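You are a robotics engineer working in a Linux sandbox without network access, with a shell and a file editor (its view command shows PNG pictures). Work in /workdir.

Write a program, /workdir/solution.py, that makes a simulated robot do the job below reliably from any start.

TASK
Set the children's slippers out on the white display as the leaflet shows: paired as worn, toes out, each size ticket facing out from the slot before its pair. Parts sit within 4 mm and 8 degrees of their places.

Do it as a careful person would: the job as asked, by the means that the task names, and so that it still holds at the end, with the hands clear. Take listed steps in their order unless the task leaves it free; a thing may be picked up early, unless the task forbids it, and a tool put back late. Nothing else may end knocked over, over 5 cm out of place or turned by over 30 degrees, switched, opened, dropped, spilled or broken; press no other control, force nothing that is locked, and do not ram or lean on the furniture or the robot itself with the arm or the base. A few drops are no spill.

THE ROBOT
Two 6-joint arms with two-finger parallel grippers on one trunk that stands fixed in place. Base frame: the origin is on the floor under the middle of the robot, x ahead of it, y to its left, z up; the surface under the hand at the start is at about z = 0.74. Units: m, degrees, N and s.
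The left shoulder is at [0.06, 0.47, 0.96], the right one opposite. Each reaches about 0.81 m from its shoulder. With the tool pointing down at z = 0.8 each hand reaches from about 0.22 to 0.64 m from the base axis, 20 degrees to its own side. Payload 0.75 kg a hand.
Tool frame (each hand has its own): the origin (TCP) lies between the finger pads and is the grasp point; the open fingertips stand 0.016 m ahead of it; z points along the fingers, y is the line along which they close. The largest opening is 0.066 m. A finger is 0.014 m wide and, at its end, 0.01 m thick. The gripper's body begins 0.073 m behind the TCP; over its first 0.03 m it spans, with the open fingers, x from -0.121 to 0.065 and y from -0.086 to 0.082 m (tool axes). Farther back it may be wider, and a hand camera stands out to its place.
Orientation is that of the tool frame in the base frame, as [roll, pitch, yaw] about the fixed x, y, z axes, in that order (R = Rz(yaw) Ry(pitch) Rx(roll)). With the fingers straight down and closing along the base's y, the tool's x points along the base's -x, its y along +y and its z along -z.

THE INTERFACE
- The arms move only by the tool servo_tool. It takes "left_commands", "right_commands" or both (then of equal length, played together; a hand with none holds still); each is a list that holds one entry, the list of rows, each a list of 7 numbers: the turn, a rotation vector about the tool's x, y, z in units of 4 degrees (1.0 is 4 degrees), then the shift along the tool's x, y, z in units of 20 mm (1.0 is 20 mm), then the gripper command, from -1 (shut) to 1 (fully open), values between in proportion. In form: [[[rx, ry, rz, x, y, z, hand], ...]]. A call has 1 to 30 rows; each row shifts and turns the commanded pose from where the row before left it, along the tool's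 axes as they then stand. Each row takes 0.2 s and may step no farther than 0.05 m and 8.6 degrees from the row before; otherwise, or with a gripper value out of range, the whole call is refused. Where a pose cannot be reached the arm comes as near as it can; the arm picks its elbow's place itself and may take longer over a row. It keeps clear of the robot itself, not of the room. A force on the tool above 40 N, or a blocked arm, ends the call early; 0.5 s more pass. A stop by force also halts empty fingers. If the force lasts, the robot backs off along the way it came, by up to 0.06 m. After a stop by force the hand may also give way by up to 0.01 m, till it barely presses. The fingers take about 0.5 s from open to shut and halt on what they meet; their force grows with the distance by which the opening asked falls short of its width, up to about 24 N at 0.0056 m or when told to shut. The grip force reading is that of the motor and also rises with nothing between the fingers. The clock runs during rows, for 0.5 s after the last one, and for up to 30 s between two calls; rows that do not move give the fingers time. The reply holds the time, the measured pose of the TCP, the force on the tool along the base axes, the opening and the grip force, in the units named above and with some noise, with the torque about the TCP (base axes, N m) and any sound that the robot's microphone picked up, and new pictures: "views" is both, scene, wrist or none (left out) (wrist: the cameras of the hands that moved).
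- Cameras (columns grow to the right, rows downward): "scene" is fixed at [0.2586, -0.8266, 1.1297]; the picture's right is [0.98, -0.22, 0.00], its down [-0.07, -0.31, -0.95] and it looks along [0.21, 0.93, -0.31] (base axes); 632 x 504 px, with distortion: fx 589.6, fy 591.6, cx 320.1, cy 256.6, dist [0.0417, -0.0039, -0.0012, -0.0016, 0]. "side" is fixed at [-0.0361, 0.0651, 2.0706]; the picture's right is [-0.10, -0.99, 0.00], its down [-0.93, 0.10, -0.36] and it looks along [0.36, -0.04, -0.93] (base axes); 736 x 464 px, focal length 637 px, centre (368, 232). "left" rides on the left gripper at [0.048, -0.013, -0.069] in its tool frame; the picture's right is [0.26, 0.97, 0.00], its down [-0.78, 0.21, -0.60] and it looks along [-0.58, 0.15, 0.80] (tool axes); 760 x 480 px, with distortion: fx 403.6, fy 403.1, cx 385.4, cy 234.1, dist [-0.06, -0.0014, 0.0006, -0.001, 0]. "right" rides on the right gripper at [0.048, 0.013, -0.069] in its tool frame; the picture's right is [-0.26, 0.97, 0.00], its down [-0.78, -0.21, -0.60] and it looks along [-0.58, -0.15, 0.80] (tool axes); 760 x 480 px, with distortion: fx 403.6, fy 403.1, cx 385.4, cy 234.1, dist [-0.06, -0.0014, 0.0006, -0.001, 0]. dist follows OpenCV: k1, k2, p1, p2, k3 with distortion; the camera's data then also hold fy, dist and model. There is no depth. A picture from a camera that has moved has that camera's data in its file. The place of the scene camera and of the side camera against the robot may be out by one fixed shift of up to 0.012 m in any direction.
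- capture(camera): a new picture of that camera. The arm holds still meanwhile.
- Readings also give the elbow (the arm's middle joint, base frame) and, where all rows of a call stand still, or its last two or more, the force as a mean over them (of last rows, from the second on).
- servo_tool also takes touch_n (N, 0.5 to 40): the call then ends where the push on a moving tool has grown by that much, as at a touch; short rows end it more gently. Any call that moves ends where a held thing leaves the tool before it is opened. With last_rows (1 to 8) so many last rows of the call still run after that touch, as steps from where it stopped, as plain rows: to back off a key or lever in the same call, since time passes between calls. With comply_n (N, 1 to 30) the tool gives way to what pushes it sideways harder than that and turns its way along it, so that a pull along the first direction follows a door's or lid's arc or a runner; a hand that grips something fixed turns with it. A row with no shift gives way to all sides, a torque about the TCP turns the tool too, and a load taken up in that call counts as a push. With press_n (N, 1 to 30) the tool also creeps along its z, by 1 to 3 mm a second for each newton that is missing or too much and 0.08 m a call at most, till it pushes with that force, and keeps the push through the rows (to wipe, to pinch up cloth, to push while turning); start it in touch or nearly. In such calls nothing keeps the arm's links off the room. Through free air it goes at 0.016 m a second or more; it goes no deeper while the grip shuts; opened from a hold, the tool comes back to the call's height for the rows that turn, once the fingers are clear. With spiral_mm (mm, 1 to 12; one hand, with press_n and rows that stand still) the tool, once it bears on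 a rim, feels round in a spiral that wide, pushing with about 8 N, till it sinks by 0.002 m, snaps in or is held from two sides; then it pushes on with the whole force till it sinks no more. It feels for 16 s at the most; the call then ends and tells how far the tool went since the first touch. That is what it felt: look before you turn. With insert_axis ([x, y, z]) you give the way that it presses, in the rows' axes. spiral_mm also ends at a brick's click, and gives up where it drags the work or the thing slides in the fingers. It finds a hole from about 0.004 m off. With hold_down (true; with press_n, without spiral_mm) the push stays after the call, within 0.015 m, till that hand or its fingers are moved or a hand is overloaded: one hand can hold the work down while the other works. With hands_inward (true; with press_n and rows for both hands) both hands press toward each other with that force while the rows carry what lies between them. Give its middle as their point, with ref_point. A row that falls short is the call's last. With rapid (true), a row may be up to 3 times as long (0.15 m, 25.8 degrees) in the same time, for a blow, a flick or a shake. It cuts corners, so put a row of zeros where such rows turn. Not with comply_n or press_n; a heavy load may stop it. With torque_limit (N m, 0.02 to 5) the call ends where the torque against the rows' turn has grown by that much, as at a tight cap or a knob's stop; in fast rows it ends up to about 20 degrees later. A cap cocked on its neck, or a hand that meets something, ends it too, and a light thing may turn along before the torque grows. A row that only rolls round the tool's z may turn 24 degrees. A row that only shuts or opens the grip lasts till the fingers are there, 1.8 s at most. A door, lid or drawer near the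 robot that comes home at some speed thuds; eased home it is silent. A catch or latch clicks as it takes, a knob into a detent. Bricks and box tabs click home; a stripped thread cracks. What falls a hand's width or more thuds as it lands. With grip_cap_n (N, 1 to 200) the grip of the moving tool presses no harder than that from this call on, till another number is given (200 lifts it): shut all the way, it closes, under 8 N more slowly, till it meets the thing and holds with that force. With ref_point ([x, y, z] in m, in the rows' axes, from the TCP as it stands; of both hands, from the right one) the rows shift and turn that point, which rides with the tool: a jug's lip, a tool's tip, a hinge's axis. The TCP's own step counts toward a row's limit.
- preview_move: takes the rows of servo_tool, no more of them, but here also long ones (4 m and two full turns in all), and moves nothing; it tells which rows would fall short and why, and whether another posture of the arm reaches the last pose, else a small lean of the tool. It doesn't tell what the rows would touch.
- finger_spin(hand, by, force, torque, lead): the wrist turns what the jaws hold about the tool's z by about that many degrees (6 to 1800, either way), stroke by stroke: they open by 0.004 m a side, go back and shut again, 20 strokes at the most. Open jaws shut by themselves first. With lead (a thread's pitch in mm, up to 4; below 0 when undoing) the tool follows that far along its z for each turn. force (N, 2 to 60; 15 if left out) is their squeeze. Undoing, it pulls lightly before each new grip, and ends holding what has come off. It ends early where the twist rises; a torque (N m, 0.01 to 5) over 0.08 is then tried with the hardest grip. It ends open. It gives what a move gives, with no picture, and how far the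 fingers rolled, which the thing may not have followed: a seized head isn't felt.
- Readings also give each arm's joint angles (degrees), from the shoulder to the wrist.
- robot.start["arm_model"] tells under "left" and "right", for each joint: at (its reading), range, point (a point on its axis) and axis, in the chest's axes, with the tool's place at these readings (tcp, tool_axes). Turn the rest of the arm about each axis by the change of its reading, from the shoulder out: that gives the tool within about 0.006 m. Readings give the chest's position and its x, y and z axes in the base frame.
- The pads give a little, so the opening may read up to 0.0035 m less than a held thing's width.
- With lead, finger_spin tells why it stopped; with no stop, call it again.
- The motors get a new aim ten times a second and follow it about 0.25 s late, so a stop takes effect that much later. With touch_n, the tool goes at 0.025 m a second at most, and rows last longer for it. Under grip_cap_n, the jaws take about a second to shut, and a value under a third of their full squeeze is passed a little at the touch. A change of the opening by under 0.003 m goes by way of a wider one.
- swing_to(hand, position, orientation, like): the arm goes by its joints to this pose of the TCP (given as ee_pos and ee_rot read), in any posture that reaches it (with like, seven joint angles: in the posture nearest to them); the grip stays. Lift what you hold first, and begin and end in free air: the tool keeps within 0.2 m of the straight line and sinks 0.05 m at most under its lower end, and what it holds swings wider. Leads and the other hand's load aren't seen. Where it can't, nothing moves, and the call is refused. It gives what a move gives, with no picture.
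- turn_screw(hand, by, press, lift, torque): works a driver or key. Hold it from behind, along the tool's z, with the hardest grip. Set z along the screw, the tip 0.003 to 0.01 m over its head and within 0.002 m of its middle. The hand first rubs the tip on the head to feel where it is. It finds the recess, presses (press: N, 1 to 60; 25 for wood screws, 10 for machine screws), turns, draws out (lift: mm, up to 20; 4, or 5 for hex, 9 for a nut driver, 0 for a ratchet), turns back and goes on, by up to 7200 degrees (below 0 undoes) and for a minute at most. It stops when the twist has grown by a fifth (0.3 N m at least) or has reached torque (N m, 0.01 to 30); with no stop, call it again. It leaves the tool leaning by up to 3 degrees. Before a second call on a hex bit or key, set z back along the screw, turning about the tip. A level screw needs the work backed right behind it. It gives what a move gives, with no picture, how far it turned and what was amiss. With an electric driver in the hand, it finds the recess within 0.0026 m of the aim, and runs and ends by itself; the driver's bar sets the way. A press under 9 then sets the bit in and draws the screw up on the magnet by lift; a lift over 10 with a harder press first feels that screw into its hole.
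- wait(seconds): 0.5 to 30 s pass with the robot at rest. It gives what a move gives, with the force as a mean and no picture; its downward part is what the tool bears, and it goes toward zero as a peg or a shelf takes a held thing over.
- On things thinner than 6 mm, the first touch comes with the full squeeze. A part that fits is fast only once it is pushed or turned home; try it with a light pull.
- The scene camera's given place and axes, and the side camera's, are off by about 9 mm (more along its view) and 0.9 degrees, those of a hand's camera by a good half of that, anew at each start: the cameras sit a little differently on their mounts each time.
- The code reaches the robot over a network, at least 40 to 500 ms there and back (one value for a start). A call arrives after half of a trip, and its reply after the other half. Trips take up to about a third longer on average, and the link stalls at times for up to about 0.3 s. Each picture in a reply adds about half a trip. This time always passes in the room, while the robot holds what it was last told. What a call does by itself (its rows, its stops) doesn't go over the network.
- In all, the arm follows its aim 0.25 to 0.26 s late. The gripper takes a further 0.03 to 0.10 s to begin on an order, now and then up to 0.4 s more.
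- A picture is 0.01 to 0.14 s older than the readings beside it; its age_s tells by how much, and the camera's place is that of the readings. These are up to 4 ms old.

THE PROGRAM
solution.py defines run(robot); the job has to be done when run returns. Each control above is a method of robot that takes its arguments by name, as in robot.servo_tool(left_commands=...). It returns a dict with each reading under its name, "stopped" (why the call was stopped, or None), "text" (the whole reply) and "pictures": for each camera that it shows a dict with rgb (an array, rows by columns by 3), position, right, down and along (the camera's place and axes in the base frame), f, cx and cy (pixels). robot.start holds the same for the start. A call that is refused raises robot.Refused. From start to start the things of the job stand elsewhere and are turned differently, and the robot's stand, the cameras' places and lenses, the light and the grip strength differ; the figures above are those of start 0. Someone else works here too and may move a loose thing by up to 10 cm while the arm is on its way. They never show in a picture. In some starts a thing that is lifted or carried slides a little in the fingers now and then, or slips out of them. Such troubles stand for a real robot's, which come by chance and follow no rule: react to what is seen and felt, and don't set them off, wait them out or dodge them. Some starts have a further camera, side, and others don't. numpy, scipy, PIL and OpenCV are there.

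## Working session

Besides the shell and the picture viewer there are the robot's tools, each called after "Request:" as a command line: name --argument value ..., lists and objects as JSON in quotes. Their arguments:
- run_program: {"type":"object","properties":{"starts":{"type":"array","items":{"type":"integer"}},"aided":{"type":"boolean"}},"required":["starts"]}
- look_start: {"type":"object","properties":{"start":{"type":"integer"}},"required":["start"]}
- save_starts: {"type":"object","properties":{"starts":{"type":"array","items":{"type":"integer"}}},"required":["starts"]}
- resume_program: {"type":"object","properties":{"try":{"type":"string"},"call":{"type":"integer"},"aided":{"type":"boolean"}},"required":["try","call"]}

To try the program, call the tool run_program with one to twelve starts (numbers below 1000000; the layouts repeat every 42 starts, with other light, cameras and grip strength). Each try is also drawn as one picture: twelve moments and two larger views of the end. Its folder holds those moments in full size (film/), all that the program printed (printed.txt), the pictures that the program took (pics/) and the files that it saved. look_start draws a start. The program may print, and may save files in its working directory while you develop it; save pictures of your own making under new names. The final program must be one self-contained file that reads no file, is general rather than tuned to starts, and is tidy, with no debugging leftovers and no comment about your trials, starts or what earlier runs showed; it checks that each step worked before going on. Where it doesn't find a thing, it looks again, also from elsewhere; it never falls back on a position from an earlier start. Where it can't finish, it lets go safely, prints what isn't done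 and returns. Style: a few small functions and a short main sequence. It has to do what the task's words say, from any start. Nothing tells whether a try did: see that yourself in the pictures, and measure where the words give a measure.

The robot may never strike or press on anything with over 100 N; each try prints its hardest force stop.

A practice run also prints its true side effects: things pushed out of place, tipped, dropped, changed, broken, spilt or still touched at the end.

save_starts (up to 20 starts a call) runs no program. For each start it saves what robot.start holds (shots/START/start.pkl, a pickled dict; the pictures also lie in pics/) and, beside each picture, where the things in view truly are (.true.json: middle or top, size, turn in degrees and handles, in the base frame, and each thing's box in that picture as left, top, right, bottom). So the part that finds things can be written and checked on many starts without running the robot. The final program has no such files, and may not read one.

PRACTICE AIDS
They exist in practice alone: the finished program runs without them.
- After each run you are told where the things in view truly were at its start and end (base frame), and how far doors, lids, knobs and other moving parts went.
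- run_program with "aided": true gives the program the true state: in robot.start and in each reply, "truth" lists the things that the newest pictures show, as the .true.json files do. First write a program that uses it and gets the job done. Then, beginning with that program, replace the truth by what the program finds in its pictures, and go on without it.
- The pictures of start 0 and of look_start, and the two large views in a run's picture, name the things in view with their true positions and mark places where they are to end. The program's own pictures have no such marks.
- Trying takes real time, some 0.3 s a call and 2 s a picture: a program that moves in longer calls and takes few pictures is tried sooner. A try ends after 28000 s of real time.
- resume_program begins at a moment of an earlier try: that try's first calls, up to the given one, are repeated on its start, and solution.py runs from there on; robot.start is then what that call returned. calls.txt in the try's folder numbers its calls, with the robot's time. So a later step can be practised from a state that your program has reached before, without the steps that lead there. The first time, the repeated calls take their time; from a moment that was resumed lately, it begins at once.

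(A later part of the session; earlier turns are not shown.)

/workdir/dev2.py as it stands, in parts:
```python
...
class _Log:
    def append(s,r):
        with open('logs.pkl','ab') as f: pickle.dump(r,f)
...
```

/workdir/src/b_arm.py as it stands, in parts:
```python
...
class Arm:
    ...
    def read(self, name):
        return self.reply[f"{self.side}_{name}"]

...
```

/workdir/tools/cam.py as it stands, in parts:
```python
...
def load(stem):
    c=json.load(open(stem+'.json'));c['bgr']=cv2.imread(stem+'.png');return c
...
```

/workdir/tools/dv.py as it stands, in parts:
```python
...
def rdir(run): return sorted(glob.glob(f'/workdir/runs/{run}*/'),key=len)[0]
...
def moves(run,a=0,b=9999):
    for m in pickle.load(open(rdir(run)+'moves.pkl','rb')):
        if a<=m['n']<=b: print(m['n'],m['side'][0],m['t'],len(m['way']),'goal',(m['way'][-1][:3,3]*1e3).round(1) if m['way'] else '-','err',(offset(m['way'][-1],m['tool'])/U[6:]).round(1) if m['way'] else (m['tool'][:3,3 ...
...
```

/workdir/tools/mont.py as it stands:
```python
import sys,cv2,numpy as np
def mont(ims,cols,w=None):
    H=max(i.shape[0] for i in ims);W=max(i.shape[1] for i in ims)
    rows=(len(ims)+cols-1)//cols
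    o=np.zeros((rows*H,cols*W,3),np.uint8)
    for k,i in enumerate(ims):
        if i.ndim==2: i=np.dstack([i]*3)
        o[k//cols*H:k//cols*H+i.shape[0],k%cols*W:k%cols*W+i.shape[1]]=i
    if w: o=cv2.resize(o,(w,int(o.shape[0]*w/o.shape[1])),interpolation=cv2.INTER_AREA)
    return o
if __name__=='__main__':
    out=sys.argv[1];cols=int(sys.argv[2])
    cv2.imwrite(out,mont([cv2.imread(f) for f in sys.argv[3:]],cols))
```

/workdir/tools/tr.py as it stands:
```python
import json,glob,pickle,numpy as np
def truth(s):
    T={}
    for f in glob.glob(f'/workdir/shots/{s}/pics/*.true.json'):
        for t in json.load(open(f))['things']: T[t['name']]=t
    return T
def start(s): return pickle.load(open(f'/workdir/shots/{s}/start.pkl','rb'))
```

```bash
cd /workdir && ls -laS runs/*/*.pkl | awk '{print $5,$9}' | head -40; for s in 11 7; do echo == $s; cat runs/025_start$s/notes.txt | cut -c1-170; done
```

```text
38261491 runs/018_start15/log.pkl
38258980 runs/018_start21/log.pkl
38258765 runs/018_start7/log.pkl
34961739 runs/019_start11/log.pkl
32763406 runs/017_start36/log.pkl
32763351 runs/017_start3/log.pkl
32762005 runs/017_start7/log.pkl
32761515 runs/017_start40/log.pkl
31883129 runs/023_start0/logs.pkl
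29610999 runs/015_start0/log.pkl
28584510 runs/024_start0/logs.pkl
25018557 runs/009_start0/log.pkl
20662646 runs/008_start0/log.pkl
18947793 runs/014_start0/log.pkl
16278457 runs/006_start0/log.pkl
14220977 runs/016_start0/log.pkl
12630324 runs/013_start0/log.pkl
3012076 runs/025_start36/moves.pkl
2494295 runs/022_start21/moves.pkl
2492567 runs/022_start36/moves.pkl
1770352 runs/022_start17/moves.pkl
1737544 runs/025_start36/states.pkl
1682044 runs/022_start0/moves.pkl
1663441 runs/022_start32/moves.pkl
1502846 runs/025_start27/moves.pkl
1443403 runs/025_start7/moves.pkl
1387910 runs/025_start40/moves.pkl
1320322 runs/025_start15/moves.pkl
1268392 runs/025_start11/moves.pkl
1071309 runs/022_start21/states.pkl
1029414 runs/012_start0/log.pkl
993763 runs/022_start11/moves.pkl
988395 runs/022_start36/states.pkl
938445 runs/025_start40/states.pkl
924242 runs/025_start7/states.pkl
917160 runs/025_start27/states.pkl
846931 runs/025_start15/states.pkl
839012 runs/025_start11/states.pkl
649790 runs/022_start17/states.pkl
617684 runs/022_start0/states.pkl
== 11
83 137 12 things
87 178   seen puL change [-0.1, 0.3, -0.2, -0.0, -0.0, 0.2]
87 178 carry puL left 24/0 [0.365 0.071 0.741] -> [0.604 0.117 0.766]
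110 208   seen puL change [0.2, 0.5, -0.2, -0.0, -0.0, 0.2] ERR [0.2, 0.5, -0.2, -0.0, -0.0, 0.2] True
114 223   seen puR change [0.7, 0.4, -0.1, -0.0, 0.0, -0.3]
114 223 carry puR right 12/-6 [ 0.366 -0.218  0.742] -> [0.365 0.053 0.742]
131 262   seen puR change [0.2, -2.2, -0.2, 0.0, -0.0, 0.5]
131 262 carry puR left 12/0 [0.366 0.051 0.742] -> [0.603 0.192 0.766]
150 290   seen puR change [-0.0, -0.5, -0.1, 0.0, -0.0, -0.2] ERR [-0.0, -0.5, -0.1, 0.0, -0.0, -0.2] True
156 296   seen puL change [-0.1, -0.1, -0.2, -0.0, -0.0, 0.1] ERR [0.1, 0.5, -0.4, -0.0, -0.0, 0.3] True
159 301   seen piL change [-0.1, -0.8, -0.1, -0.0, -0.0, 0.1]
159 301 carry piL left 0/0 [ 0.365 -0.025  0.742] -> [0.603 0.275 0.766]
180 340   seen piL change [-0.1, -0.3, 0.0, 0.0, 0.0, 0.2] ERR [-0.1, -0.3, 0.0, 0.0, 0.0, 0.2] True
186 346   seen puR change [0.2, -0.1, -0.1, 0.0, 0.0, -0.0] ERR [0.2, -0.6, -0.2, 0.0, -0.0, -0.2] True
189 350   seen piR change [0.1, 0.8, -0.0, -0.0, 0.0, 1.2]
189 350 carry piR left 0/0 [0.364 0.266 0.741] -> [0.603 0.35  0.766]
207 378   seen piR change [-0.1, 0.3, -0.0, -0.0, 0.0, -0.4] ERR [-0.1, 0.3, -0.0, -0.0, 0.0, -0.4] True
213 384   seen piL change [-0.0, -0.0, -0.0, 0.0, 0.0, 0.0] ERR [-0.2, -0.4, 0.0, 0.0, 0.0, 0.2] True
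216 389   seen blR change [1.7, -1.1, -0.2, 0.0, -0.0, 0.3]
216 389 carry blR left 34/12 [ 0.367 -0.123  0.742] -> [0.604 0.034 0.766]
237 419   seen puL change [-0.1, -0.0, -0.1, -0.0, -0.0, -0.1] ERR [-0.0, 0.4, -0.5, -0.0, -0.0, 0.2] True
243 425   seen blR change [0.7, -1.8, -0.2, 0.0, -0.0, -0.3] ERR [0.7, -1.8, -0.2, 0.0, -0.0, -0.3] True
246 443   seen blL change [0.1, -0.1, -0.2, 0.0, 0.0, 0.0]
246 443 carry blL left 0/0 [0.363 0.362 0.741] -> [0.365 0.083 0.742]
265 483   seen blL change [1.5, 0.8, -0.1, -0.0, -0.0, 0.3]
265 483 carry blL right 34/-12 [0.367 0.084 0.742] -> [ 0.604 -0.041  0.766]
289 529   seen blR change [0.1, -0.1, -0.2, 0.0, -0.0, -0.1] ERR [0.8, -1.9, -0.4, 0.0, -0.0, -0.4] True
296 545   seen blL change [0.9, 1.3, -0.2, -0.0, 0.0, -0.7] ERR [0.9, 1.3, -0.2, -0.0, 0.0, -0.7] True
300 574   seen grR change [-0.2, -0.5, -0.0, -0.0, 0.0, -0.1]
300 574 carry grR left 0/0 [0.364 0.168 0.742] -> [0.365 0.038 0.742]
317 610   seen grR change [1.4, 0.1, -0.0, 0.0, 0.0, -0.2]
317 610 carry grR right 24/0 [0.367 0.038 0.742] -> [ 0.604 -0.124  0.766]
335 642   seen blL change [-0.2, -0.6, -0.0, -0.0, -0.0, 0.3] ERR [0.8, 0.7, -0.3, -0.0, 0.0, -0.4] True
341 648   seen grR change [0.1, -0.9, 0.2, 0.0, 0.0, -0.1] ERR [0.1, -0.9, 0.2, 0.0, 0.0, -0.1] True
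344 653   seen grL change [1.2, -0.2, 0.0, -0.0, 0.0, 0.2]
344 653 carry grL right 12/-6 [ 0.366 -0.316  0.743] -> [ 0.604 -0.199  0.766]
362 684   seen grR change [-0.8, 0.8, -0.0, 0.0, -0.0, 1.2] ERR [-0.7, -0.1, 0.2, 0.0, 0.0, 1.1] True
368 691   seen grL change [-1.2, -0.4, 0.0, -0.0, 0.0, -0.6] ERR [-1.2, -0.4, 0.0, -0.0, 0.0, -0.6] True
375 707   seen puT change [-0.1, -0.0, 0.6, 0.3, 0.0, -0.1]
375 707 carry puT right -30/0 [ 0.555 -0.314  0.745] -> [0.454 0.003 0.742]
384 724     gauge slip [0.5, -0.1, -3.5, -0.0, -2.0, 0.3] 
399 751   seen puT change [0.1, 0.2, 0.2, 0.1, 0.6, 0.3]
399 751 carry puT left -30/0 [0.454 0.003 0.742] -> [0.504 0.154 0.741]
411 777     gauge slip [0.1, 0.3, 0.0, -0.0, -1.4, 0.1] 
421 786     gauge slip [-1.6, 0.1, -0.3, -0.1, 5.0, -0.7] mouth [0.8, -0.7, -1.5, -0.4, 4.2, -0.2] the force on the tool changed by as much
423 793     gauge slip [-0.8, -0.0, 0.5, 0.1, -0.5, -0.1] mouth [0.5, 0.4, -12.8, -0.1, 2.3, -0.3] it sank and bears again, or is held from
432 804   seen puT change [0.2, 0.5, -0.0, 0.1, 3.3, 0.2] ERR [0.2, 0.5, -0.0, 0.1, 3.3, 0.2] True
439 820   seen grT change [-3.4, -0.2, 0.7, -1.0, -2.4, 0.1]
439 820 carry grT right -25/0 [ 0.587 -0.322  0.745] -> [ 0.505 -0.162  0.742]
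450 838     gauge slip [0.4, 0.1, -0.4, 0.4, -1.1, 0.7] 
461 848     gauge slip [-0.2, -0.0, -0.1, -0.1, 0.5, -0.1] mouth [0.2, -0.5, -9.8, -0.3, 0.5, 0.0] 
469 859   seen grT change [-0.0, -0.3, 1.7, -0.7, 1.9, -0.7] ERR [-0.0, -0.3, 1.7, -0.7, 1.9, -0.7] True
475 871   seen piT change [-4.9, -0.0, 1.6, -0.9, -6.1, 1.2]
481 881   seen piT change [-0.1, -0.2, 0.7, -0.1, -0.3, -0.2]
481 881 carry piT right -30/0 [ 0.62  -0.33   0.747] -> [0.454 0.003 0.742]
490 899     gauge slip [-1.3, -0.3, -1.8, -0.3, 1.6, 0.2] 
504 925   seen piT change [0.4, 0.4, 0.1, 0.1, 0.6, 0.2]
504 925 carry piT left -30/0 [0.454 0.004 0.742] -> [0.504 0.312 0.741]
515 951     gauge slip [0.9, 0.3, -2.2, 0.0, -1.0, -0.7] 
521 956     gauge slip [-0.6, -0.1, 0.3, -0.3, 0.7, -0.6] mouth [0.4, 0.8, -10.2, -0.1, 0.7, -0.4] 
529 967   seen piT change [0.2, 0.4, 1.1, 0.4, 1.9, -0.4] ERR [0.2, 0.4, 1.1, 0.4, 1.9, -0.4] True
537 990   seen blT change [-6.3, -0.1, 1.3, -1.3, -5.7, 1.5]
543 1008   seen blT change [-2.6, 0.3, -0.8, 0.2, 4.5, -0.7]
543 1008 carry blT right -35/0 [ 0.651 -0.338  0.745] -> [ 0.504 -0.004  0.741]
554 1029     gauge slip [2.2, 0.2, 0.0, 0.5, -2.8, 0.2] 
564 1038     gauge slip [-0.7, 0.0, 0.4, 0.2, -0.1, 0.2] mouth [1.2, 0.2, -1.3, 0.2, -0.1, 0.5]  the force on the tool changed by as muc
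566 1058     gauge slip [2.2, -0.2, 0.5, -0.4, -2.0, 0.7] mouth [1.5, -0.5, -13.1, 0.5, -4.0, -0.1] 
579 1094   seen blT change [1.0, 0.6, 3.2, 6.1, -3.5, 0.2] ERR [1.0, 0.6, 3.2, 6.1, -3.5, 0.2] True
587 1114   seen piR change [0.1, -0.0, -0.0, -0.0, 0.0, -0.4] ERR [-0.1, 0.3, -0.1, -0.0, 0.0, -0.8] True
593 1121   seen piL change [0.0, 0.3, -0.1, 0.0, 0.0, -0.5] ERR [-0.1, -0.0, -0.1, 0.0, 0.0, -0.3] True
599 1128   seen puR change [-0.3, 0.1, -0.2, 0.0, -0.0, -0.2] ERR [-0.1, -0.5, -0.4, 0.0, -0.0, -0.4] True
605 1134   seen puL change [0.2, 0.0, -0.1, -0.0, -0.0, -0.2] ERR [0.2, 0.5, -0.6, -0.0, -0.0, 0.0] True
611 1141   seen blR change [-0.0, 0.1, -0.2, 0.0, -0.0, 0.1] ERR [0.8, -1.9, -0.6, 0.0, -0.0, -0.4] True
619 1161   seen blL change [0.2, 0.4, -0.1, -0.0, -0.0, -0.2] ERR [1.0, 1.1, -0.4, -0.0, 0.0, -0.5] True
625 1167   seen grR change [0.1, 0.3, 0.1, 0.0, 0.0, 0.3] ERR [-0.6, 0.2, 0.2, 0.0, 0.0, 1.3] True
631 1174   seen grL change [-1.7, -0.5, 0.0, -0.0, 0.0, -0.2] ERR [-2.9, -0.9, 0.1, -0.0, 0.0, -0.8] False
638 1188   seen piT change [-0.1, -0.0, -0.2, -0.2, 0.7, 0.6] ERR [0.1, 0.4, 0.8, 0.2, 2.6, 0.2] True
644 1198   seen puT change [0.0, 0.0, 0.2, -0.2, 0.0, -0.1] ERR [0.3, 0.5, 0.2, -0.1, 3.3, 0.1] True
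654 1231   seen blT change [-0.2, -0.4, -0.5, -0.3, 0.2, -0.3] ERR [0.9, 0.2, 2.7, 5.7, -3.3, -0.1] True
661 1248   seen grT change [-0.1, -0.0, 0.0, 0.3, 0.3, 0.3] ERR [-0.1, -0.3, 1.7, -0.4, 2.2, -0.4] True
664 1254   seen grL change [-0.5, -0.1, 0.0, 0.0, 0.0, 0.0] ERR [-3.4, -1.0, 0.1, -0.0, 0.0, -0.8] False
664 1254 carry grL right 12/-6 [ 0.601 -0.2    0.766] -> [ 0.604 -0.199  0.766]
682 1282   seen grR change [0.0, -0.3, -0.1, 0.0, -0.0, -0.1] ERR [-0.5, -0.0, 0.2, 0.0, 0.0, 1.2] True
688 1289   seen grL change [2.0, 0.0, -0.2, -0.0, -0.0, 0.4] ERR [2.0, 0.0, -0.2, -0.0, -0.0, 0.4] True
== 7
83 148 12 things
88 194   seen puL change [0.0, 0.4, -0.0, -0.0, 0.0, 0.6]
88 194 carry puL left 24/6 [0.429 0.109 0.743] -> [0.655 0.168 0.768]
106 227   seen puL change [0.3, -1.5, -0.1, -0.0, -0.0, 0.0] ERR [0.3, -1.5, -0.1, -0.0, -0.0, 0.0] True
110 241   seen puR change [0.0, 0.3, -0.2, -0.0, 0.0, -0.1]
110 241 carry puR right 24/-12 [ 0.428 -0.182  0.743] -> [0.429 0.091 0.743]
130 288   seen puR change [0.7, 1.3, -0.0, 0.0, 0.0, -1.0]
130 288 carry puR left 24/0 [0.43  0.092 0.743] -> [0.655 0.243 0.768]
154 327   seen puR change [0.7, -0.1, -0.1, 0.0, -0.0, -0.3] ERR [0.7, -0.1, -0.1, 0.0, -0.0, -0.3] True
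160 335   seen puL change [0.1, -0.2, -0.1, -0.0, 0.0, 0.1] ERR [0.4, -1.7, -0.2, -0.0, -0.0, 0.1] True
163 340   seen piL change [-0.1, 0.6, 0.1, -0.0, -0.0, -0.7]
163 340 carry piL left 12/-6 [0.428 0.013 0.743] -> [0.655 0.326 0.767]
172 358 TROUBLE the left arm was stopped: stopped in row 8 (left hand): the held thing left the tool; the commanded pose is now the measured one
174 361 look_for piL
187 377   found [0.423 0.013 0.743] tilt 0
190 382   seen piL change [-0.0, 0.0, 0.0, -0.0, -0.0, -0.8]
190 382 carry piL left 12/-6 [0.423 0.013 0.743] -> [0.655 0.326 0.767]
209 417   seen piL change [-2.7, -0.4, -0.0, 0.0, 0.0, -0.0] ERR [-2.7, -0.4, -0.0, 0.0, 0.0, -0.0] True
215 425   seen puR change [0.0, 0.1, -0.1, 0.0, -0.0, -0.0] ERR [0.7, 0.1, -0.2, 0.0, -0.0, -0.3] True
218 431   seen piR change [-0.3, 0.3, -0.0, -0.0, 0.0, 0.0]
218 431 carry piR left 12/0 [0.431 0.304 0.742] -> [0.655 0.401 0.767]
236 463   seen piR change [-0.2, -0.5, -0.1, -0.0, 0.0, -0.4] ERR [-0.2, -0.5, -0.1, -0.0, 0.0, -0.4] True
242 471   seen piL change [-0.0, 0.1, -0.0, 0.0, 0.0, -0.1] ERR [-2.7, -0.3, -0.1, 0.0, 0.0, -0.1] True
245 485   seen blL change [0.3, -0.3, -0.2, 0.0, 0.0, -0.2]
245 485 carry blL left 42/30 [0.419 0.392 0.742] -> [0.656 0.01  0.768]
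252 504 TROUBLE the left arm was stopped: stopped in row 11 (left hand): the held thing left the tool; the commanded pose is now the measured one
253 505 look_for blL
266 524   found [0.414 0.395 0.742] tilt 0
269 537   seen blL change [0.1, 0.5, -0.1, 0.0, -0.0, -0.4]
269 537 carry blL left 42/30 [0.414 0.395 0.742] -> [0.656 0.01  0.768]
294 599   seen blL change [-1.9, -2.4, 0.1, -0.0, -0.0, -0.3] ERR [-1.9, -2.4, 0.1, -0.0, -0.0, -0.3] False
297 610   seen blL change [0.7, 0.4, 0.1, 0.0, -0.0, -0.1] ERR [-1.2, -2.0, 0.1, -0.0, -0.0, -0.4] True
300 626   seen grR change [-2.2, 0.6, -0.1, -0.0, 0.0, -0.2]
300 626 carry grR left 0/0 [0.425 0.207 0.743] -> [0.425 0.061 0.743]
317 662   seen grR change [-2.8, -1.1, -0.0, 0.0, -0.0, 0.8]
317 662 carry grR right 42/-12 [0.423 0.06  0.743] -> [ 0.656 -0.073  0.769]
339 718   seen blL change [-0.2, -0.0, -0.0, -0.0, -0.0, 0.2] ERR [-1.5, -2.1, 0.1, -0.0, -0.0, -0.2] True
345 725   seen grR change [0.0, 0.1, -0.1, -0.0, 0.0, 1.1] ERR [0.0, 0.1, -0.1, -0.0, 0.0, 1.1] True
350 744   seen blR change [-2.6, -0.4, -0.1, 0.0, 0.0, -0.5]
350 744 carry blR left 42/6 [ 0.425 -0.085  0.743] -> [0.655 0.085 0.768]
370 784   seen puL change [0.1, 0.2, -0.0, -0.0, 0.0, 0.1] ERR [0.5, -1.5, -0.2, -0.0, 0.0, 0.1] True
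376 791   seen blR change [-0.6, 0.2, -0.1, 0.0, -0.0, -0.1] ERR [-0.6, 0.2, -0.1, 0.0, -0.0, -0.1] True
385 822   seen blL change [-0.3, -0.3, 0.2, -0.0, -0.0, 0.1] ERR [-1.8, -2.4, 0.3, -0.0, -0.0, -0.1] False
390 851   seen grL change [-0.8, 0.9, -0.0, -0.0, -0.0, 1.1]
390 851 carry grL right 34/-6 [ 0.426 -0.278  0.743] -> [ 0.656 -0.148  0.769]
408 886   seen grR change [0.1, -0.2, -0.0, -0.0, -0.0, -0.4] ERR [0.1, -0.1, -0.1, -0.0, 0.0, 0.7] True
414 895   seen grL change [0.4, -0.2, -0.2, 0.0, -0.0, -0.5] ERR [0.4, -0.2, -0.2, 0.0, -0.0, -0.5] True
418 924   seen blL change [0.1, 0.5, 0.1, 0.0, -0.0, -0.5] ERR [-1.7, -1.9, 0.4, -0.0, -0.0, -0.6] True
425 941   seen puT change [-0.2, 0.1, 0.1, -0.1, -0.1, -0.1]
425 941 carry puT right -45/0 [ 0.576 -0.276  0.745] -> [0.514 0.001 0.743]
437 962     gauge slip [0.9, -0.6, -0.1, -0.4, -1.8, 0.2] 
451 991   seen puT change [0.0, 0.4, 1.9, -0.4, 1.6, 0.1]
451 991 carry puT left -45/0 [0.514 0.001 0.745] -> [0.556 0.205 0.743]
463 1020     gauge slip [0.6, -0.4, 0.1, -0.6, 0.3, 0.8] 
470 1028     gauge slip [0.1, 0.1, -0.0, 0.3, -0.1, 0.3] mouth [0.8, 0.2, -8.5, 0.5, -0.2, -0.4] 
478 1043   seen puT change [0.2, -0.2, 0.8, -0.4, -0.1, -0.4] ERR [0.2, -0.2, 0.8, -0.4, -0.1, -0.4] True
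485 1061   seen grT change [-0.4, 0.0, 0.4, -0.0, -0.2, -0.2]
485 1061 carry grT right -25/0 [ 0.611 -0.283  0.746] -> [ 0.557 -0.111  0.744]
494 1079     gauge slip [-0.0, -0.2, -0.5, 0.5, -2.0, 0.5] 
505 1091     gauge slip [-0.5, -0.0, 0.1, -0.0, 0.6, 0.1] mouth [1.1, -0.3, -0.9, -0.1, 0.2, 0.7]  the force on the tool changed by as muc
507 1096     gauge slip [-0.7, 0.0, -0.0, 0.2, 1.3, 0.4] mouth [0.3, -0.1, -13.6, 0.1, 2.0, 1.1]  it sank and bears again, or is held fro
516 1109   seen grT change [0.1, 0.2, 0.0, 0.1, 2.8, -0.2] ERR [0.1, 0.2, 0.0, 0.1, 2.8, -0.2] True
522 1120   seen piT change [-1.7, 0.2, -0.4, 0.2, -0.1, -0.2]
522 1120 carry piT right -50/0 [ 0.645 -0.29   0.745] -> [0.515 0.021 0.743]
534 1143     gauge slip [0.2, -0.6, 0.1, -0.5, -1.6, 0.3] 
549 1179   seen piT change [0.8, 0.3, 1.3, -0.8, 1.5, 1.0]
549 1179 carry piT left -30/0 [0.516 0.021 0.744] -> [0.555 0.363 0.742]
561 1200     gauge slip [0.2, -0.1, -3.6, -0.1, -0.0, -0.5] 
569 1208     gauge slip [1.1, 0.1, -0.1, 0.5, -1.2, 0.6] mouth [0.5, 0.8, -5.3, 0.8, -0.8, 0.5] the force on the tool changed by as much
571 1228     gauge slip [-2.2, -0.2, 2.5, -0.5, 3.1, -0.8] mouth [0.6, 0.2, -13.2, 0.5, 1.4, 0.7] 
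580 1242   seen piT change [0.5, 1.3, 4.0, 7.0, -1.9, 0.3] ERR [0.5, 1.3, 4.0, 7.0, -1.9, 0.3] False
586 1253   seen piT change [0.0, 0.3, -0.3, 0.2, 0.3, 0.1] ERR [0.5, 1.6, 3.7, 7.1, -1.6, 0.4] False
586 1253 carry piT left -25/0 [0.556 0.364 0.746] -> [0.555 0.363 0.742]
595 1268     gauge slip [2.7, -0.1, 0.0, -0.1, -4.1, 0.2] 
604 1278     gauge slip [-0.1, -0.1, -0.2, -0.2, 0.5, -0.3] mouth [0.8, 0.1, -10.8, -0.6, 0.0, -0.3] 
612 1290   seen piT change [0.0, 0.3, 0.7, -0.2, 3.5, 0.2] ERR [0.0, 0.3, 0.7, -0.2, 3.5, 0.2] True
621 1316   seen blT change [-2.5, 0.2, -0.6, -0.1, 0.1, 0.1]
621 1316 carry blT right -45/0 [ 0.68  -0.297  0.744] -> [0.517 0.002 0.743]
632 1338     gauge slip [-0.0, -0.1, 0.6, 0.4, -1.7, -0.4] 
646 1367   seen blT change [1.2, 0.4, 1.6, -0.1, 0.6, 0.0]
646 1367 carry blT left -45/0 [0.519 0.002 0.744] -> [0.556 0.047 0.743]
659 1395     gauge slip [0.4, -0.1, -0.3, 0.2, -0.4, 0.8] 
670 1406     gauge slip [-0.6, 0.1, -0.0, 0.2, 1.5, 0.0] mouth [-0.0, 1.0, -6.7, 0.4, 1.4, 0.6] 
678 1421   seen blT change [-0.3, -0.0, 1.0, -0.3, 3.1, 0.0] ERR [-0.3, -0.0, 1.0, -0.3, 3.1, 0.0] True
685 1439   seen piR change [0.2, 0.1, -0.1, -0.0, 0.0, -0.2] ERR [-0.1, -0.4, -0.2, -0.0, 0.0, -0.5] True
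691 1447   seen piL change [-0.1, 0.1, -0.0, 0.0, 0.0, -0.1] ERR [-2.8, -0.2, -0.1, 0.0, 0.0, -0.1] False
697 1455   seen puR change [-0.0, -0.1, -0.1, 0.0, 0.0, 0.0] ERR [0.7, -0.1, -0.3, 0.0, 0.0, -0.3] True
703 1463   seen puL change [-0.0, -0.2, -0.0, -0.0, 0.0, -0.1] ERR [0.4, -1.6, -0.3, -0.0, 0.0, 0.1] True
709 1470   seen blR change [0.2, 0.1, -0.1, 0.0, -0.0, 0.2] ERR [-0.4, 0.3, -0.2, 0.0, -0.0, 0.1] True
718 1500   seen blL change [-0.0, -0.5, -0.0, -0.0, -0.0, 0.0] ERR [-1.7, -2.4, 0.4, -0.0, -0.0, -0.6] False
727 1527   seen grR change [-0.0, 0.2, -0.0, -0.0, 0.0, 0.3] ERR [0.1, 0.1, -0.1, -0.0, 0.0, 1.0] True
733 1536   seen grL change [0.1, -0.3, -0.0, 0.0, -0.0, -0.0] ERR [0.5, -0.5, -0.2, 0.0, -0.0, -0.5] True
740 1551   seen piT change [0.2, -0.1, -0.3, -0.1, -0.2, -0.6] ERR [0.2, 0.2, 0.4, -0.2, 3.3, -0.4] True
746 1562   seen puT change [0.1, -0.2, -0.2, -0.2, 0.0, 0.4] ERR [0.3, -0.4, 0.6, -0.6, -0.1, 0.0] True
753 1577   seen blT change [0.4, -0.5, -1.3, 0.1, 0.6, -0.1] ERR [0.1, -0.5, -0.3, -0.2, 3.7, -0.0] True
762 1602   seen grT change [0.1, -0.2, -0.0, -0.0, 0.0, 0.0] ERR [0.2, 0.0, 0.0, 0.1, 2.8, -0.1] True
768 1640   seen piL change [0.2, -0.3, -0.0, 0.0, 0.0, -0.0] ERR [-2.6, -0.5, -0.1, 0.0, 0.0, -0.1] True
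771 1659   seen blL change [0.0, 0.5, 0.0, -0.0, -0.0, 0.0] ERR [-1.6, -1.9, 0.4, -0.0, -0.0, -0.6] True
```

View /workdir/runs/025_start36/film.png

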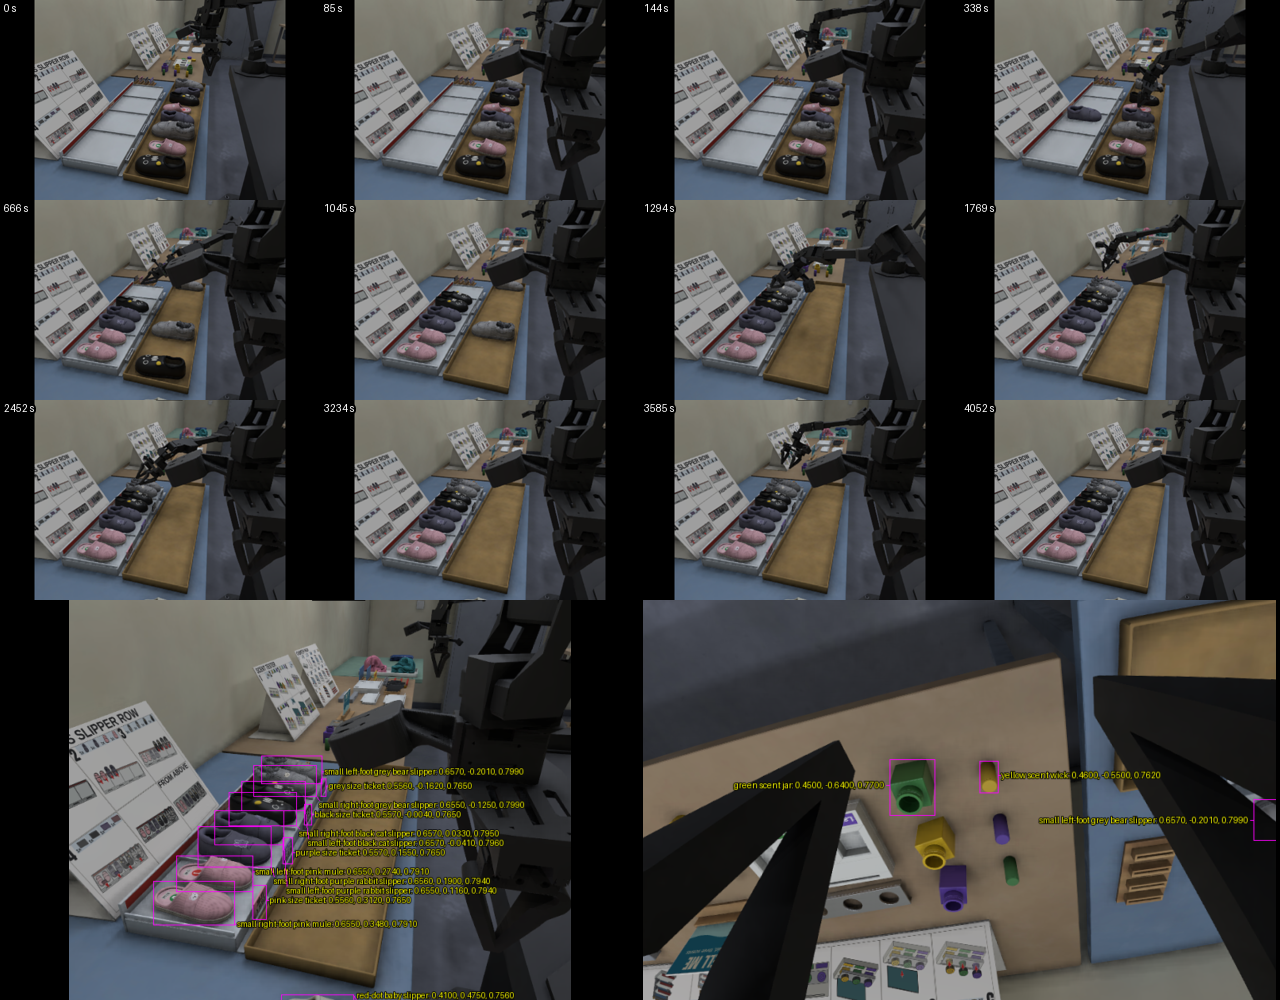

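```bash
cd /workdir && cat > tools/stat.py <<'E'
import sys,glob,re,numpy as np
for d in sorted(sum((glob.glob(f'/workdir/runs/{r}_*/') for r in sys.argv[1:]),[])):
    L=open(d+'notes.txt').read().splitlines();print('==',d.split('/')[-2],L[-1].split()[:2]);pend={};last=None;out=[]
    for l in L:
        w=l.split()
        if w[2]=='carry':
            last=w[3]+' '+w[4][0]+w[5];pend[w[3]]=last
        elif w[2]=='seen':
            v=[np.array(eval(x)) for x in re.findall(r'\[.*?\]',l)];k=w[3]
            if k[2]=='T':
                if k in pend and len(v)>1: out.append(f'{pend.pop(k)} z{v[1][2]:.1f} r{v[1][3]:.0f}')
                continue
            if k in pend:
                p=pend.pop(k)
                if len(v)>1: out.append(f'{p} ({v[1][0]:.1f},{v[1][1]:.1f},{v[1][5]:.0f})')
            elif len(v)>1 and np.hypot(*v[0][:2])>1.4: out.append(f'~{k}({v[0][0]:.1f},{v[0][1]:.1f})')
        elif w[2]=='TROUBLE': out.append('!'+w[0]+' '+' '.join(w[3:])[:90].replace('the ','').replace('arm was stopped: stopped in ',''))
    print(' | '.join(out))
E
python3 tools/stat.py 025; for s in 27 15 40; do grep -E "T |gauge" runs/025_start$s/notes.txt | grep -E "mouth" | cut -c1-150; done
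```

```text
== 025_start11 ['688', '1289']
puL l24/0 (0.2,0.5,0) | puR l12/0 (-0.0,-0.5,-0) | piL l0/0 (-0.1,-0.3,0) | piR l0/0 (-0.1,0.3,-0) | blR l34/12 (0.7,-1.8,-0) | blL r34/-12 (0.9,1.3,-1) | grR r24/0 (0.1,-0.9,-0) | grL r12/-6 (-1.2,-0.4,-1) | puT l-30/0 z-0.0 r0 | grT r-25/0 z1.7 r-1 | piT l-30/0 z1.1 r0 | blT r-35/0 z3.2 r6 | ~grL(-1.7,-0.5) | grL r12/-6 (2.0,0.0,0)
== 025_start15 ['702', '1461']
puL l42/12 (-0.1,-0.3,1) | puR l24/6 (0.9,0.3,-0) | piL l12/6 (-0.4,0.1,-0) | piR l12/0 (-0.8,-0.5,-1) | blR r34/-6 (0.5,0.1,1) | blL r24/0 (-0.7,-0.2,0) | grR r12/0 (-0.1,0.2,-0) | grL r0/-6 (-0.3,0.9,-0) | puT l-30/0 z-0.3 r-0 | grT r-25/0 z0.7 r-0 | piT l-30/0 z0.2 r-1 | blT r-35/0 z0.2 r-0
== 025_start27 ['785', '1998']
puL l34/6 (0.9,-0.3,-0) | puR l24/0 (-0.8,-0.5,-0) | piL l12/6 (0.7,0.2,-1) | piR l12/0 (0.2,0.4,-0) | ~puL(-0.2,2.2) | blR l42/12 (-0.6,0.1,-0) | blL r42/-18 (-0.3,1.3,0) | grR r34/-6 (-0.4,-0.4,0) | grL r12/-18 (0.6,1.3,0) | puT l-40/0 z-0.3 r-0 | grT r-25/0 z0.0 r-0 | piT l-40/0 z0.6 r-0 | blT r-45/0 z0.7 r-1 | ~grR(2.0,0.7) | ~grL(2.6,-0.2) | puL l42/0 (0.1,0.3,0) | ~blR(-0.1,-1.5) | grL r24/-6 (0.8,0.6,0)
== 025_start36 ['1589', '4041']
puL l34/12 (2.9,-2.1,1) | puL l34/12 (1.2,-1.1,1) | puR l24/0 (0.7,-0.9,0) | piL l12/6 (-0.1,-0.8,-0) | piR l12/0 (-0.6,-0.4,-0) | ~puL(0.9,3.0) | blR l50/12 (-0.7,-1.9,-0) | blL r42/-18 (0.8,2.9,-0) | blR l50/12 (1.6,-1.1,-0) | ~puL(-0.0,1.6) | puL l42/-6 (0.1,-0.3,0) | grR r34/-6 (0.0,0.1,-0) | grL r24/0 (0.2,-0.0,-0) | !579 left row 3 (left hand): force on tool passed its l | !649 purple ticket was not found | !714 purple ticket was not found | grT r-25/0 z1.2 r-0 | !805 left row 3 (left hand): held thing left tool;  | !874 pink ticket was not found | !939 pink ticket was not found | blT r-45/0 z1.5 r-1 | ~blL(1.4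,-1.0) | blL r50/-6 (0.1,-0.2,-1) | !1030 right grey slipper is not where it was | ~blL(-0.4,2.3) | grR r50/12 (0.9,0.5,0) | ~blR(-1.8,0.1) | ~blL(3.7,3.7) | blL r50/-12 (3.4,1.0,1) | !1205 right grey slipper is not where it was | blL r50/-6 (2.5,0.9,0) | ~blL(3.2,4.5) | grR r50/12 (2.0,-0.2,-0) | ~grL(-2.7,-1.1) | grL r24/-6 (2.6,-0.3,-0) | ~blR(-1.9,-0.0) | blL r50/-12 (2.1,1.0,1) | !1363 right grey slipper is not where it was | ~blL(4.4,4.5) | grR r50/12 (2.8,0.9,-0) | ~grL(-0.5,-1.5) | grL r24/-6 (1.3,0.5,0) | ~blR(-1.7,0.1) | blL r50/-12 (2.1,0.5,1) | !1497 right grey slipper is not where it was | ~grL(-1.2,-1.3) | grR r42/0 (-0.3,0.3,1) | ~blR(-1.7,0.1)
== 025_start40 ['768', '1599']
puL l12/0 (1.1,-2.6,1) | ~puL(-1.3,1.2) | puR l0/0 (0.3,-1.4,-0) | piL l0/0 (-1.4,-0.5,0) | piR l0/0 (-0.3,-0.4,-0) | grR r42/-12 (0.2,1.1,-0) | blL l34/12 (1.9,-2.9,0) | grL r24/-6 (-0.3,-0.4,0) | blR l24/6 (-0.0,-2.0,0) | ~blL(1.6,-1.7) | ~blL(-1.4,0.6) | blL l34/6 (1.3,-1.1,-0) | ~blR(0.3,2.2) | puT l-35/0 z0.2 r0 | grT r-25/0 z0.8 r0 | piT l-25/0 z3.5 r-7 | piT l-20/0 z-0.2 r-0 | blT l-35/0 z-0.0 r-1 | ~blR(-0.6,-1.4)
== 025_start7 ['771', '1659']
puL l24/6 (0.3,-1.5,0) | puR l24/0 (0.7,-0.1,-0) | !172 left row 8 (left hand): held thing left tool;  | piL l12/-6 (-2.7,-0.4,-0) | piR l12/0 (-0.2,-0.5,-0) | !252 left row 11 (left hand): held thing left tool; the | blL l42/30 (-1.9,-2.4,-0) | grR r42/-12 (0.0,0.1,1) | blR l42/6 (-0.6,0.2,-0) | grL r34/-6 (0.4,-0.2,-0) | puT l-45/0 z0.8 r-0 | grT r-25/0 z0.0 r0 | piT l-30/0 z4.0 r7 | piT l-25/0 z0.7 r-0 | blT l-45/0 z1.0 r-0
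468 1184     gauge slip [0.2, 0.0, 0.0, -0.1, -0.3, -0.2] mouth [1.1, 0.2, -10.1, -0.2, -0.4, -0.6] 
505 1264     gauge slip [-0.7, 0.0, 0.3, 0.2, 0.6, 0.4] mouth [0.6, 0.5, -1.7, 0.4, 0.5, 0.2]  the force on the tool changed by as muc
507 1273     gauge slip [0.1, -0.0, -0.0, -0.1, -0.2, -0.0] mouth [0.8, 0.1, -13.2, -0.2, 0.6, 0.7]  it sank and bears again, or is held fro
566 1411     gauge slip [0.3, 0.1, -0.2, 0.3, 0.1, 0.7] mouth [1.2, 0.5, -10.6, 0.4, -0.1, 0.3] 
609 1520     gauge slip [1.1, -0.0, 0.5, -0.3, -4.4, -0.5] mouth [2.1, -0.3, -1.7, -0.2, -4.6, -0.5]  the force on the tool changed by as muc
611 1540     gauge slip [0.9, -0.5, 0.8, -0.9, 1.4, 4.0] mouth [1.2, -0.5, -13.5, -0.2, -5.6, -0.2] 
456 941     gauge slip [-0.0, -0.1, -0.1, -0.2, 0.3, -0.4] mouth [1.1, -0.3, -12.0, -0.4, 0.4, -0.5] 
493 1008     gauge slip [-0.1, -0.1, -0.0, -0.1, 0.3, -0.1] mouth [1.0, 0.8, -10.0, 0.0, -0.2, 0.2] 
562 1156     gauge slip [-0.6, 0.0, 0.5, -0.0, 0.5, -0.5] mouth [1.4, 0.2, -9.5, -0.5, 0.6, -0.2] 
610 1272     gauge slip [-0.2, 0.1, 0.2, 0.4, -0.2, 1.1] mouth [0.9, -0.2, -11.7, 0.5, -0.3, 1.4] 
471 1006     gauge slip [-0.3, -0.0, -0.1, -0.1, 0.8, -0.2] mouth [0.2, 0.8, -8.8, -0.3, 0.9, -0.4] 
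505 1074     gauge slip [-0.1, 0.0, -0.1, 0.2, 0.4, 0.4] mouth [0.8, 0.4, -11.0, 0.2, 0.4, 0.9] 
566 1190     gauge slip [-1.0, -0.0, 0.2, -0.0, 1.3, -0.3] mouth [0.1, 0.2, -1.4, -0.0, 1.2, -0.1] the force on the tool changed by as much
568 1210     gauge slip [2.0, 0.3, 1.0, 0.7, -2.3, 0.7] mouth [0.8, 1.2, -13.8, 0.4, -2.1, 0.0] 
600 1257     gauge slip [-0.2, -0.1, -0.1, -0.3, 0.4, -0.4] mouth [0.3, 0.1, -10.1, -0.5, 0.5, -0.1] 
672 1404     gauge slip [-0.4, -0.0, -0.2, -0.2, 1.6, -0.3] mouth [0.2, 1.0, -7.3, -0.2, 1.3, -0.1] 
```

```bash
cd /workdir && for d in runs/019* runs/020* runs/021* runs/022*; do echo == $d; if [ -f $d/notes.txt ]; then grep -E "carry|left the tool|look_for" $d/notes.txt | awk '{ if ($3=="carry") printf "%s ", $4; else if ($3=="TROUBLE") printf "[SLIP] "; else printf "(%s?) ", $4 }'; echo; else grep -iE "left the tool|slip" $d/printed.txt | cut -c1-140 | head -5; fi; done; ls runs/022_start0; cat runs/025_start7/calls.txt | sed -n 165,175p
```

```text
== runs/019_start11
TROUBLE the left arm was stopped: stopped in row 8 (left hand): the held thing left the tool; the commanded pose is now the measured one
== runs/019_start32
TROUBLE the right arm was stopped: stopped in row 13 (right hand): the held thing left the tool; the commanded pose is now the measured one
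== runs/020_start11
== runs/020_start21
== runs/021_start0
== runs/021_start17
TROUBLE the right arm was stopped: stopped in row 9 (right hand): the held thing left the tool; the commanded pose is now the measured one
== runs/022_start0
puL puR puR piL piR blL blL blR blR grR grR grL puT (puT?) (puT?) puL grT (grT?) (grT?) piL piT (piT?) (piT?) blT 
== runs/022_start11
puL puR puR piL piR blR blL blL grR grR grL puT (puT?) (puT?) puL grT 
== runs/022_start17
puL puR puR (puR?) puR piL piR blR blR blL blL grR grR grR grL puT (puT?) (puT?) puL puR piL grT (grT?) (grT?) piT (piT?) (piT?) blT 
== runs/022_start21
puL puR puR piL piR blL blL blL blL blL [SLIP] (blL?) grR grR (grR?) blL grR blR grL (grL?) puT (puT?) (puT?) puL puR (puR?) puR grT (grT?) (grT?) blR piT (piT?) (piT?) puL blT (blT?) (blT?) 
== runs/022_start32
puL puR puR piL (piL?) piL piR blR blR blL blL grR [SLIP] (grR?) grR grR grL puT (puT?) (puT?) grT (grT?) (grT?) piT (piT?) (piT?) blT 
== runs/022_start36
puL puR puR piL piL piR (piR?) piR blL blL grR grR grR grR grL blR [SLIP] (blR?) blR blR puT (puT?) (puT?) puL puL grT (grT?) (grT?) blR blR piT (piT?) (piT?) puL puL blT (blT?) (blT?) blR 
calls.txt
film.png
moves.pkl
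notes.txt
printed.txt
solution.py
state.pkl
states.pkl
165 348.9 s servo_tool
166 350.1 s servo_tool
167 351.4 s servo_tool
168 352.3 s servo_tool
169 353.3 s servo_tool
170 354.2 s servo_tool
171 355.7 s servo_tool
172 358.2 s servo_tool
173 359.3 s servo_tool
174 361.2 s servo_tool
175 362.4 s swing_to
```

```bash
cd /workdir && python3 - <<'E'
exec(open('tools/dv.py').read())
moves('025_start36',570,583);print();moves('025_start36',794,807);print();moves('025_start11',556,572)
for m in pickle.load(open(rdir('025_start36')+'moves.pkl','rb')):
    if m['n'] in(577,803): print(m['text'][:900])
E
```

```text
571 l 1429.9 2 goal [551.2 150.2 818.4] err [ 0.3 -1.  -0.2 -0.4  0.3  0.1] lead [0. 0. 0. 0. 0. 0.] F [0.8, -1.2, 2.8] 0.049 
572 l 1430.9 1 goal [551.2 150.2 808.4] err [ 0.8 -0.   1.2 -0.2 -0.3  0.1] lead [-0.  -0.   0.2  0.7  0.1 -0.4] F [0.5, -0.6, 2.5] 0.049 
573 l 1431.9 1 goal [551.2 150.2 800.4] err [ 0.   1.4 -1.2 -0.  -0.1  0.1] lead [-0.1  0.   0.2  0.4  0.2 -0. ] F [-1.5, 0.5, 3.1] 0.049 
574 l 1432.8 1 goal [551.2 150.2 800.4] err [ 0.  -0.4 -1.2 -0.1 -0.2 -0.3] lead [-0.1  0.   0.2  0.5 -0.  -0. ] F [-0.2, -0.7, 1.5] 0.049 
575 l 1434.6 4 goal [551.2 150.2 786.4] err [ 1.1  0.3  5.2 -0.  -0.3 -0.2] lead [-0.1  0.   0.2  0.5 -0.  -0. ] F [1.9, -1.4, -1.5] 0.049 stopped in row 4 (left hand): the force on the tool changed 
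577 l 1454.8 0 goal - err [549.3 151.1 779.6] lead [-0.1  0.   0.2  0.5 -0.  -0. ] F [-4.2, 5.4, 10.4] 0.049 
579 l 1458.1 3 goal [549.3 151.1 814.6] err [ -5.4   0.6 -30.1  -0.3   2.4   0.3] lead [-0.1  0.   0.2  0.5 -0.  -0. ] F [2.3, -1.5, -3.3] 0.0494 stopped in row 3 (left hand): the force on the tool passed i
580 l 1459.3 0 goal - err [544.2 151.6 784.7] lead [-0.1  0.   0.2  0.5 -0.  -0. ] F [2.1, -0.5, 0.6] 0.0494 
581 l 1460.3 1 goal [543.9 151.7 784.5] err [ 0.4 -0.1  0.4  0.1 -0.1 -0.1] lead [-0.1  0.   0.2  0.5 -0.  -0. ] F [1.0, -0.6, 0.5] 0.0494 
582 l 1461.7 0 goal - err [543.8 151.7 784.4] lead [-0.1  0.   0.2  0.5 -0.  -0. ] F [0.2, 0.3, 1.0] 0.0582 
583 l 1463.5 5 goal [543.9 152.1 839.5] err [-0.3  0.8  2.8  0.5 -0.3 -0.2] lead [-0.1  0.   0.2  0.5 -0.  -0. ] F [4.7, -4.3, -4.6] 0.0582 

795 l 1951.2 2 goal [552.2 308.1 819.5] err [-0.5 -1.3 -0.3 -0.4  0.2 -0.4] lead [0. 0. 0. 0. 0. 0.] F [0.6, -0.3, 2.5] 0.0491 
796 l 1952.2 1 goal [552.2 308.1 809.5] err [-0.7  0.3 -0.  -0.2  0.  -0.1] lead [-0.   0.  -0.   0.4  0.4 -0.4] F [0.0, -0.2, 1.5] 0.0491 
797 l 1953.2 1 goal [552.2 308.1 801.5] err [-1.7  1.1 -2.   0.   0.5 -0. ] lead [-0.1  0.1 -0.2  0.1  0.6 -0.2] F [-1.7, 1.6, 3.4] 0.0491 
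798 l 1954.2 1 goal [552.2 308.1 801.5] err [-0.5 -1.  -1.5  0.4 -0.1 -1.4] lead [ 0.2  0.1 -0.2  1.5 -0.3 -0.2] F [-2.2, 1.0, 2.3] 0.0491 
799 l 1955.2 1 goal [552.2 308.1 801.5] err [-0.7 -1.  -1.8  0.5  0.  -1.4] lead [ 0.3  0.1 -0.2  1.6 -0.4 -0.2] F [-2.8, -0.2, 0.3] 0.0491 
800 l 1956.2 1 goal [552.2 308.1 801.5] err [-0.4 -0.4 -2.   0.5  0.  -1.4] lead [ 0.4  0.1 -0.2  1.9 -0.5 -0.2] F [-4.3, 0.9, 1.8] 0.0491 
801 l 1957.8 4 goal [552.2 308.1 787.5] err [ 0.2  1.   3.9  0.   0.3 -0.9] lead [ 0.4  0.1 -0.2  1.9 -0.5 -0.2] F [5.3, -1.5, -4.1] 0.0491 stopped in row 4 (left hand): the force on the tool changed 
803 l 1978.2 0 goal - err [547.7 309.4 779.9] lead [ 0.4  0.1 -0.2  1.9 -0.5 -0.2] F [6.0, -1.0, 6.5] 0.0491 
805 l 1980.9 3 goal [547.7 309.4 814.9] err [ -6.4   0.1 -11.    0.1   1.9  -0.6] lead [ 0.4  0.1 -0.2  1.9 -0.5 -0.2] F [-2.2, 1.7, 1.5] 0.0315 stopped in row 3 (left hand): the held thing left the tool; 
806 l 1982.1 0 goal - err [541.9 309.1 804.3] lead [ 0.4  0.1 -0.2  1.9 -0.5 -0.2] F [-2.7, 1.0, 2.5] 0.0001 
807 l 1983.9 5 goal [541.3 309.1 858.9] err [ 4.6  0.4  4.4  0.5 -0.9  0.1] lead [ 0.4  0.1 -0.2  1.9 -0.5 -0.2] F [0.9, -0.8, -4.7] 0.0001 

556 r 1032.0 1 goal [500.6  -3.5 808.7] err [ 1.1 -2.1 -2.4 -0.1  0.3 -0.3] lead [ 0.2  0.1 -0.6  0.1  0.5 -0.2] F [-8.4, -11.7, 2.7] 0.0489 
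557 r 1032.8 1 goal [500.6  -3.5 800.7] err [ 3.   0.5  3.8  0.5 -0.2 -0.1] lead [ 0.3 -0.  -0.5 -0.1  0.4 -0.2] F [0.4, 0.8, 2.7] 0.0489 
558 r 1033.5 1 goal [500.6  -3.5 800.7] err [ 0.9  0.2  0.7  0.3 -0.1 -0.1] lead [ 0.4 -0.  -0.5  0.1  0.8 -0.2] F [1.8, 4.3, 1.5] 0.0489 
559 r 1034.3 1 goal [500.6  -3.5 800.7] err [-0.3 -0.5 -0.3  0.   0.2 -0.1] lead [ 0.5 -0.  -0.5  0.1  1.  -0.2] F [-2.8, -4.0, 1.7] 0.0489 
560 r 1035.1 1 goal [500.6  -3.5 800.7] err [-0.3 -0.5 -0.4  0.   0.2 -0.1] lead [ 0.5 -0.  -0.5  0.1  0.9 -0.2] F [-3.4, -3.4, 0.7] 0.0489 
561 r 1035.9 1 goal [500.6  -3.5 800.7] err [-0.2 -0.5 -0.9 -0.1  0.3 -0.1] lead [ 0.5 -0.  -0.5  0.1  0.7 -0.2] F [-8.7, -11.7, 2.7] 0.0489 
562 r 1036.6 1 goal [500.6  -3.5 800.7] err [-0.1 -0.4 -0.8 -0.1  0.3 -0.1] lead [ 0.5 -0.  -0.5  0.   0.6 -0.2] F [-5.3, -8.6, 0.8] 0.0489 
563 r 1038.2 4 goal [500.6  -3.5 786.7] err [ 1.2  0.2  8.   0.  -0.   0.2] lead [ 0.5 -0.  -0.5  0.   0.6 -0.2] F [0.5, -0.4, -0.3] 0.0489 stopped in row 4 (right hand): the force on the tool changed
565 r 1057.8 0 goal - err [498.5  -4.6 782.1] lead [ 0.5 -0.  -0.5  0.   0.6 -0.2] F [-1.4, -4.1, 8.8] 0.0489 
567 r 1060.7 0 goal - err [499.4  -4.5 783. ] lead [ 0.5 -0.  -0.5  0.   0.6 -0.2] F [1.9, 2.6, 0.1] 0.0578 
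568 r 1062.3 5 goal [498.5  -4.8 837.1] err [ -9.   -7.6 -32.9  -2.3   2.7  -1.4] lead [ 0.5 -0.  -0.5  0.   0.6 -0.2] F [0.2, -0.2, -4.4] 0.0578 
570 r 1068.8 23 goal [ 280. -540. 1030.] err [ 2.   1.1  1.6 -0.2 -0.2  0.2] lead [0. 0. 0. 0. 0. 0.] F [5.4, -1.2, 1.3] 0.0578 
572 l 1077.9 23 goal [465.5  -3.6 843.9] err [-1.6 -1.6 -0.9 -0.1  0.  -0. ] lead [0. 0. 0. 0. 0. 0.] F [-4.3, 5.5, 2.0] 0.0662 
time_s: 1454.8
left_ee_pos: [0.5492, 0.1482, 0.7837]
left_ee_rot: [178.5, 48.7, 178.8]
left_ft_force: [-4.2, 5.4, 10.4]
left_mean force: [0.07, 0.05, 7.86]
left_moment: [0.02, -0.06, -0.2]
left_grip_width: 0.049
left_grasp_force: 17.4
left_joint angles: [43.7, 45.7, 0.0, 89.1, -80.1, 32.3, 110.0]
left_elbow: [0.2468, 0.2933, 1.128]
right_ee_pos: [0.2826, -0.5428, 1.0354]
right_ee_rot: [-177.5, 0.3, -178.7]
right_ft_force: [-0.2, -0.5, 0.2]
right_mean force: [0.52, -0.16, -0.03]
right_moment: [0.03, 0.0, 0.01]
right_grip_width: 0.0583
right_grasp_force: 0.1
right_joint angles: [-16.2, -24.2, 0.0, 118.6, -2.3, 84.6, -17.3]
right_elbow: [-0.0079, -0.4516, 1.2591]
left joints allow a turn about the tool's z of: [280.0, -60.0]
the left tool went since the first touch: [-0.0036, -0.0001, -0.0024]
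chest position: [-0.0001, 0.0, 0.96]
chest axes: [[1.0, 0.0, 0.0002], [0.0, 1.0, 0.0], [-0.0002, 0
time_s: 1978.2
left_ee_pos: [0.5478, 0.3058, 0.7825]
left_ee_rot: [177.8, 43.2, 174.9]
left_ft_force: [6.0, -1.0, 6.5]
left_mean force: [1.54, -0.17, 7.42]
left_moment: [0.04, -0.26, 0.03]
left_grip_width: 0.0491
left_grasp_force: 18.2
left_joint angles: [24.5, 33.9, 0.0, 111.9, -113.1, 16.7, 128.5]
left_elbow: [0.2577, 0.3804, 1.1763]
right_ee_pos: [0.2785, -0.5408, 1.0317]
right_ee_rot: [-177.8, 0.1, -179.0]
right_ft_force: [0.4, -0.5, 0.7]
right_mean force: [0.57, -0.1, 0.01]
right_moment: [0.01, 0.0, -0.01]
right_grip_width: 0.0578
right_grasp_force: 0.1
right_joint angles: [-16.1, -24.8, 0.0, 119.8, -2.1, 84.3, -16.9]
right_elbow: [-0.01, -0.4501, 1.2562]
left joints allow a turn about the tool's z of: [300.0, -50.0]
the left tool went since the first touch: [-0.005, 0.0005, -0.0037]
chest position: [0.0001, -0.0001, 0.96]
chest axes: [[1.0, 0.0, 0.0], [0.0, 1.0, 0.0002], [0.0, -0.0
```

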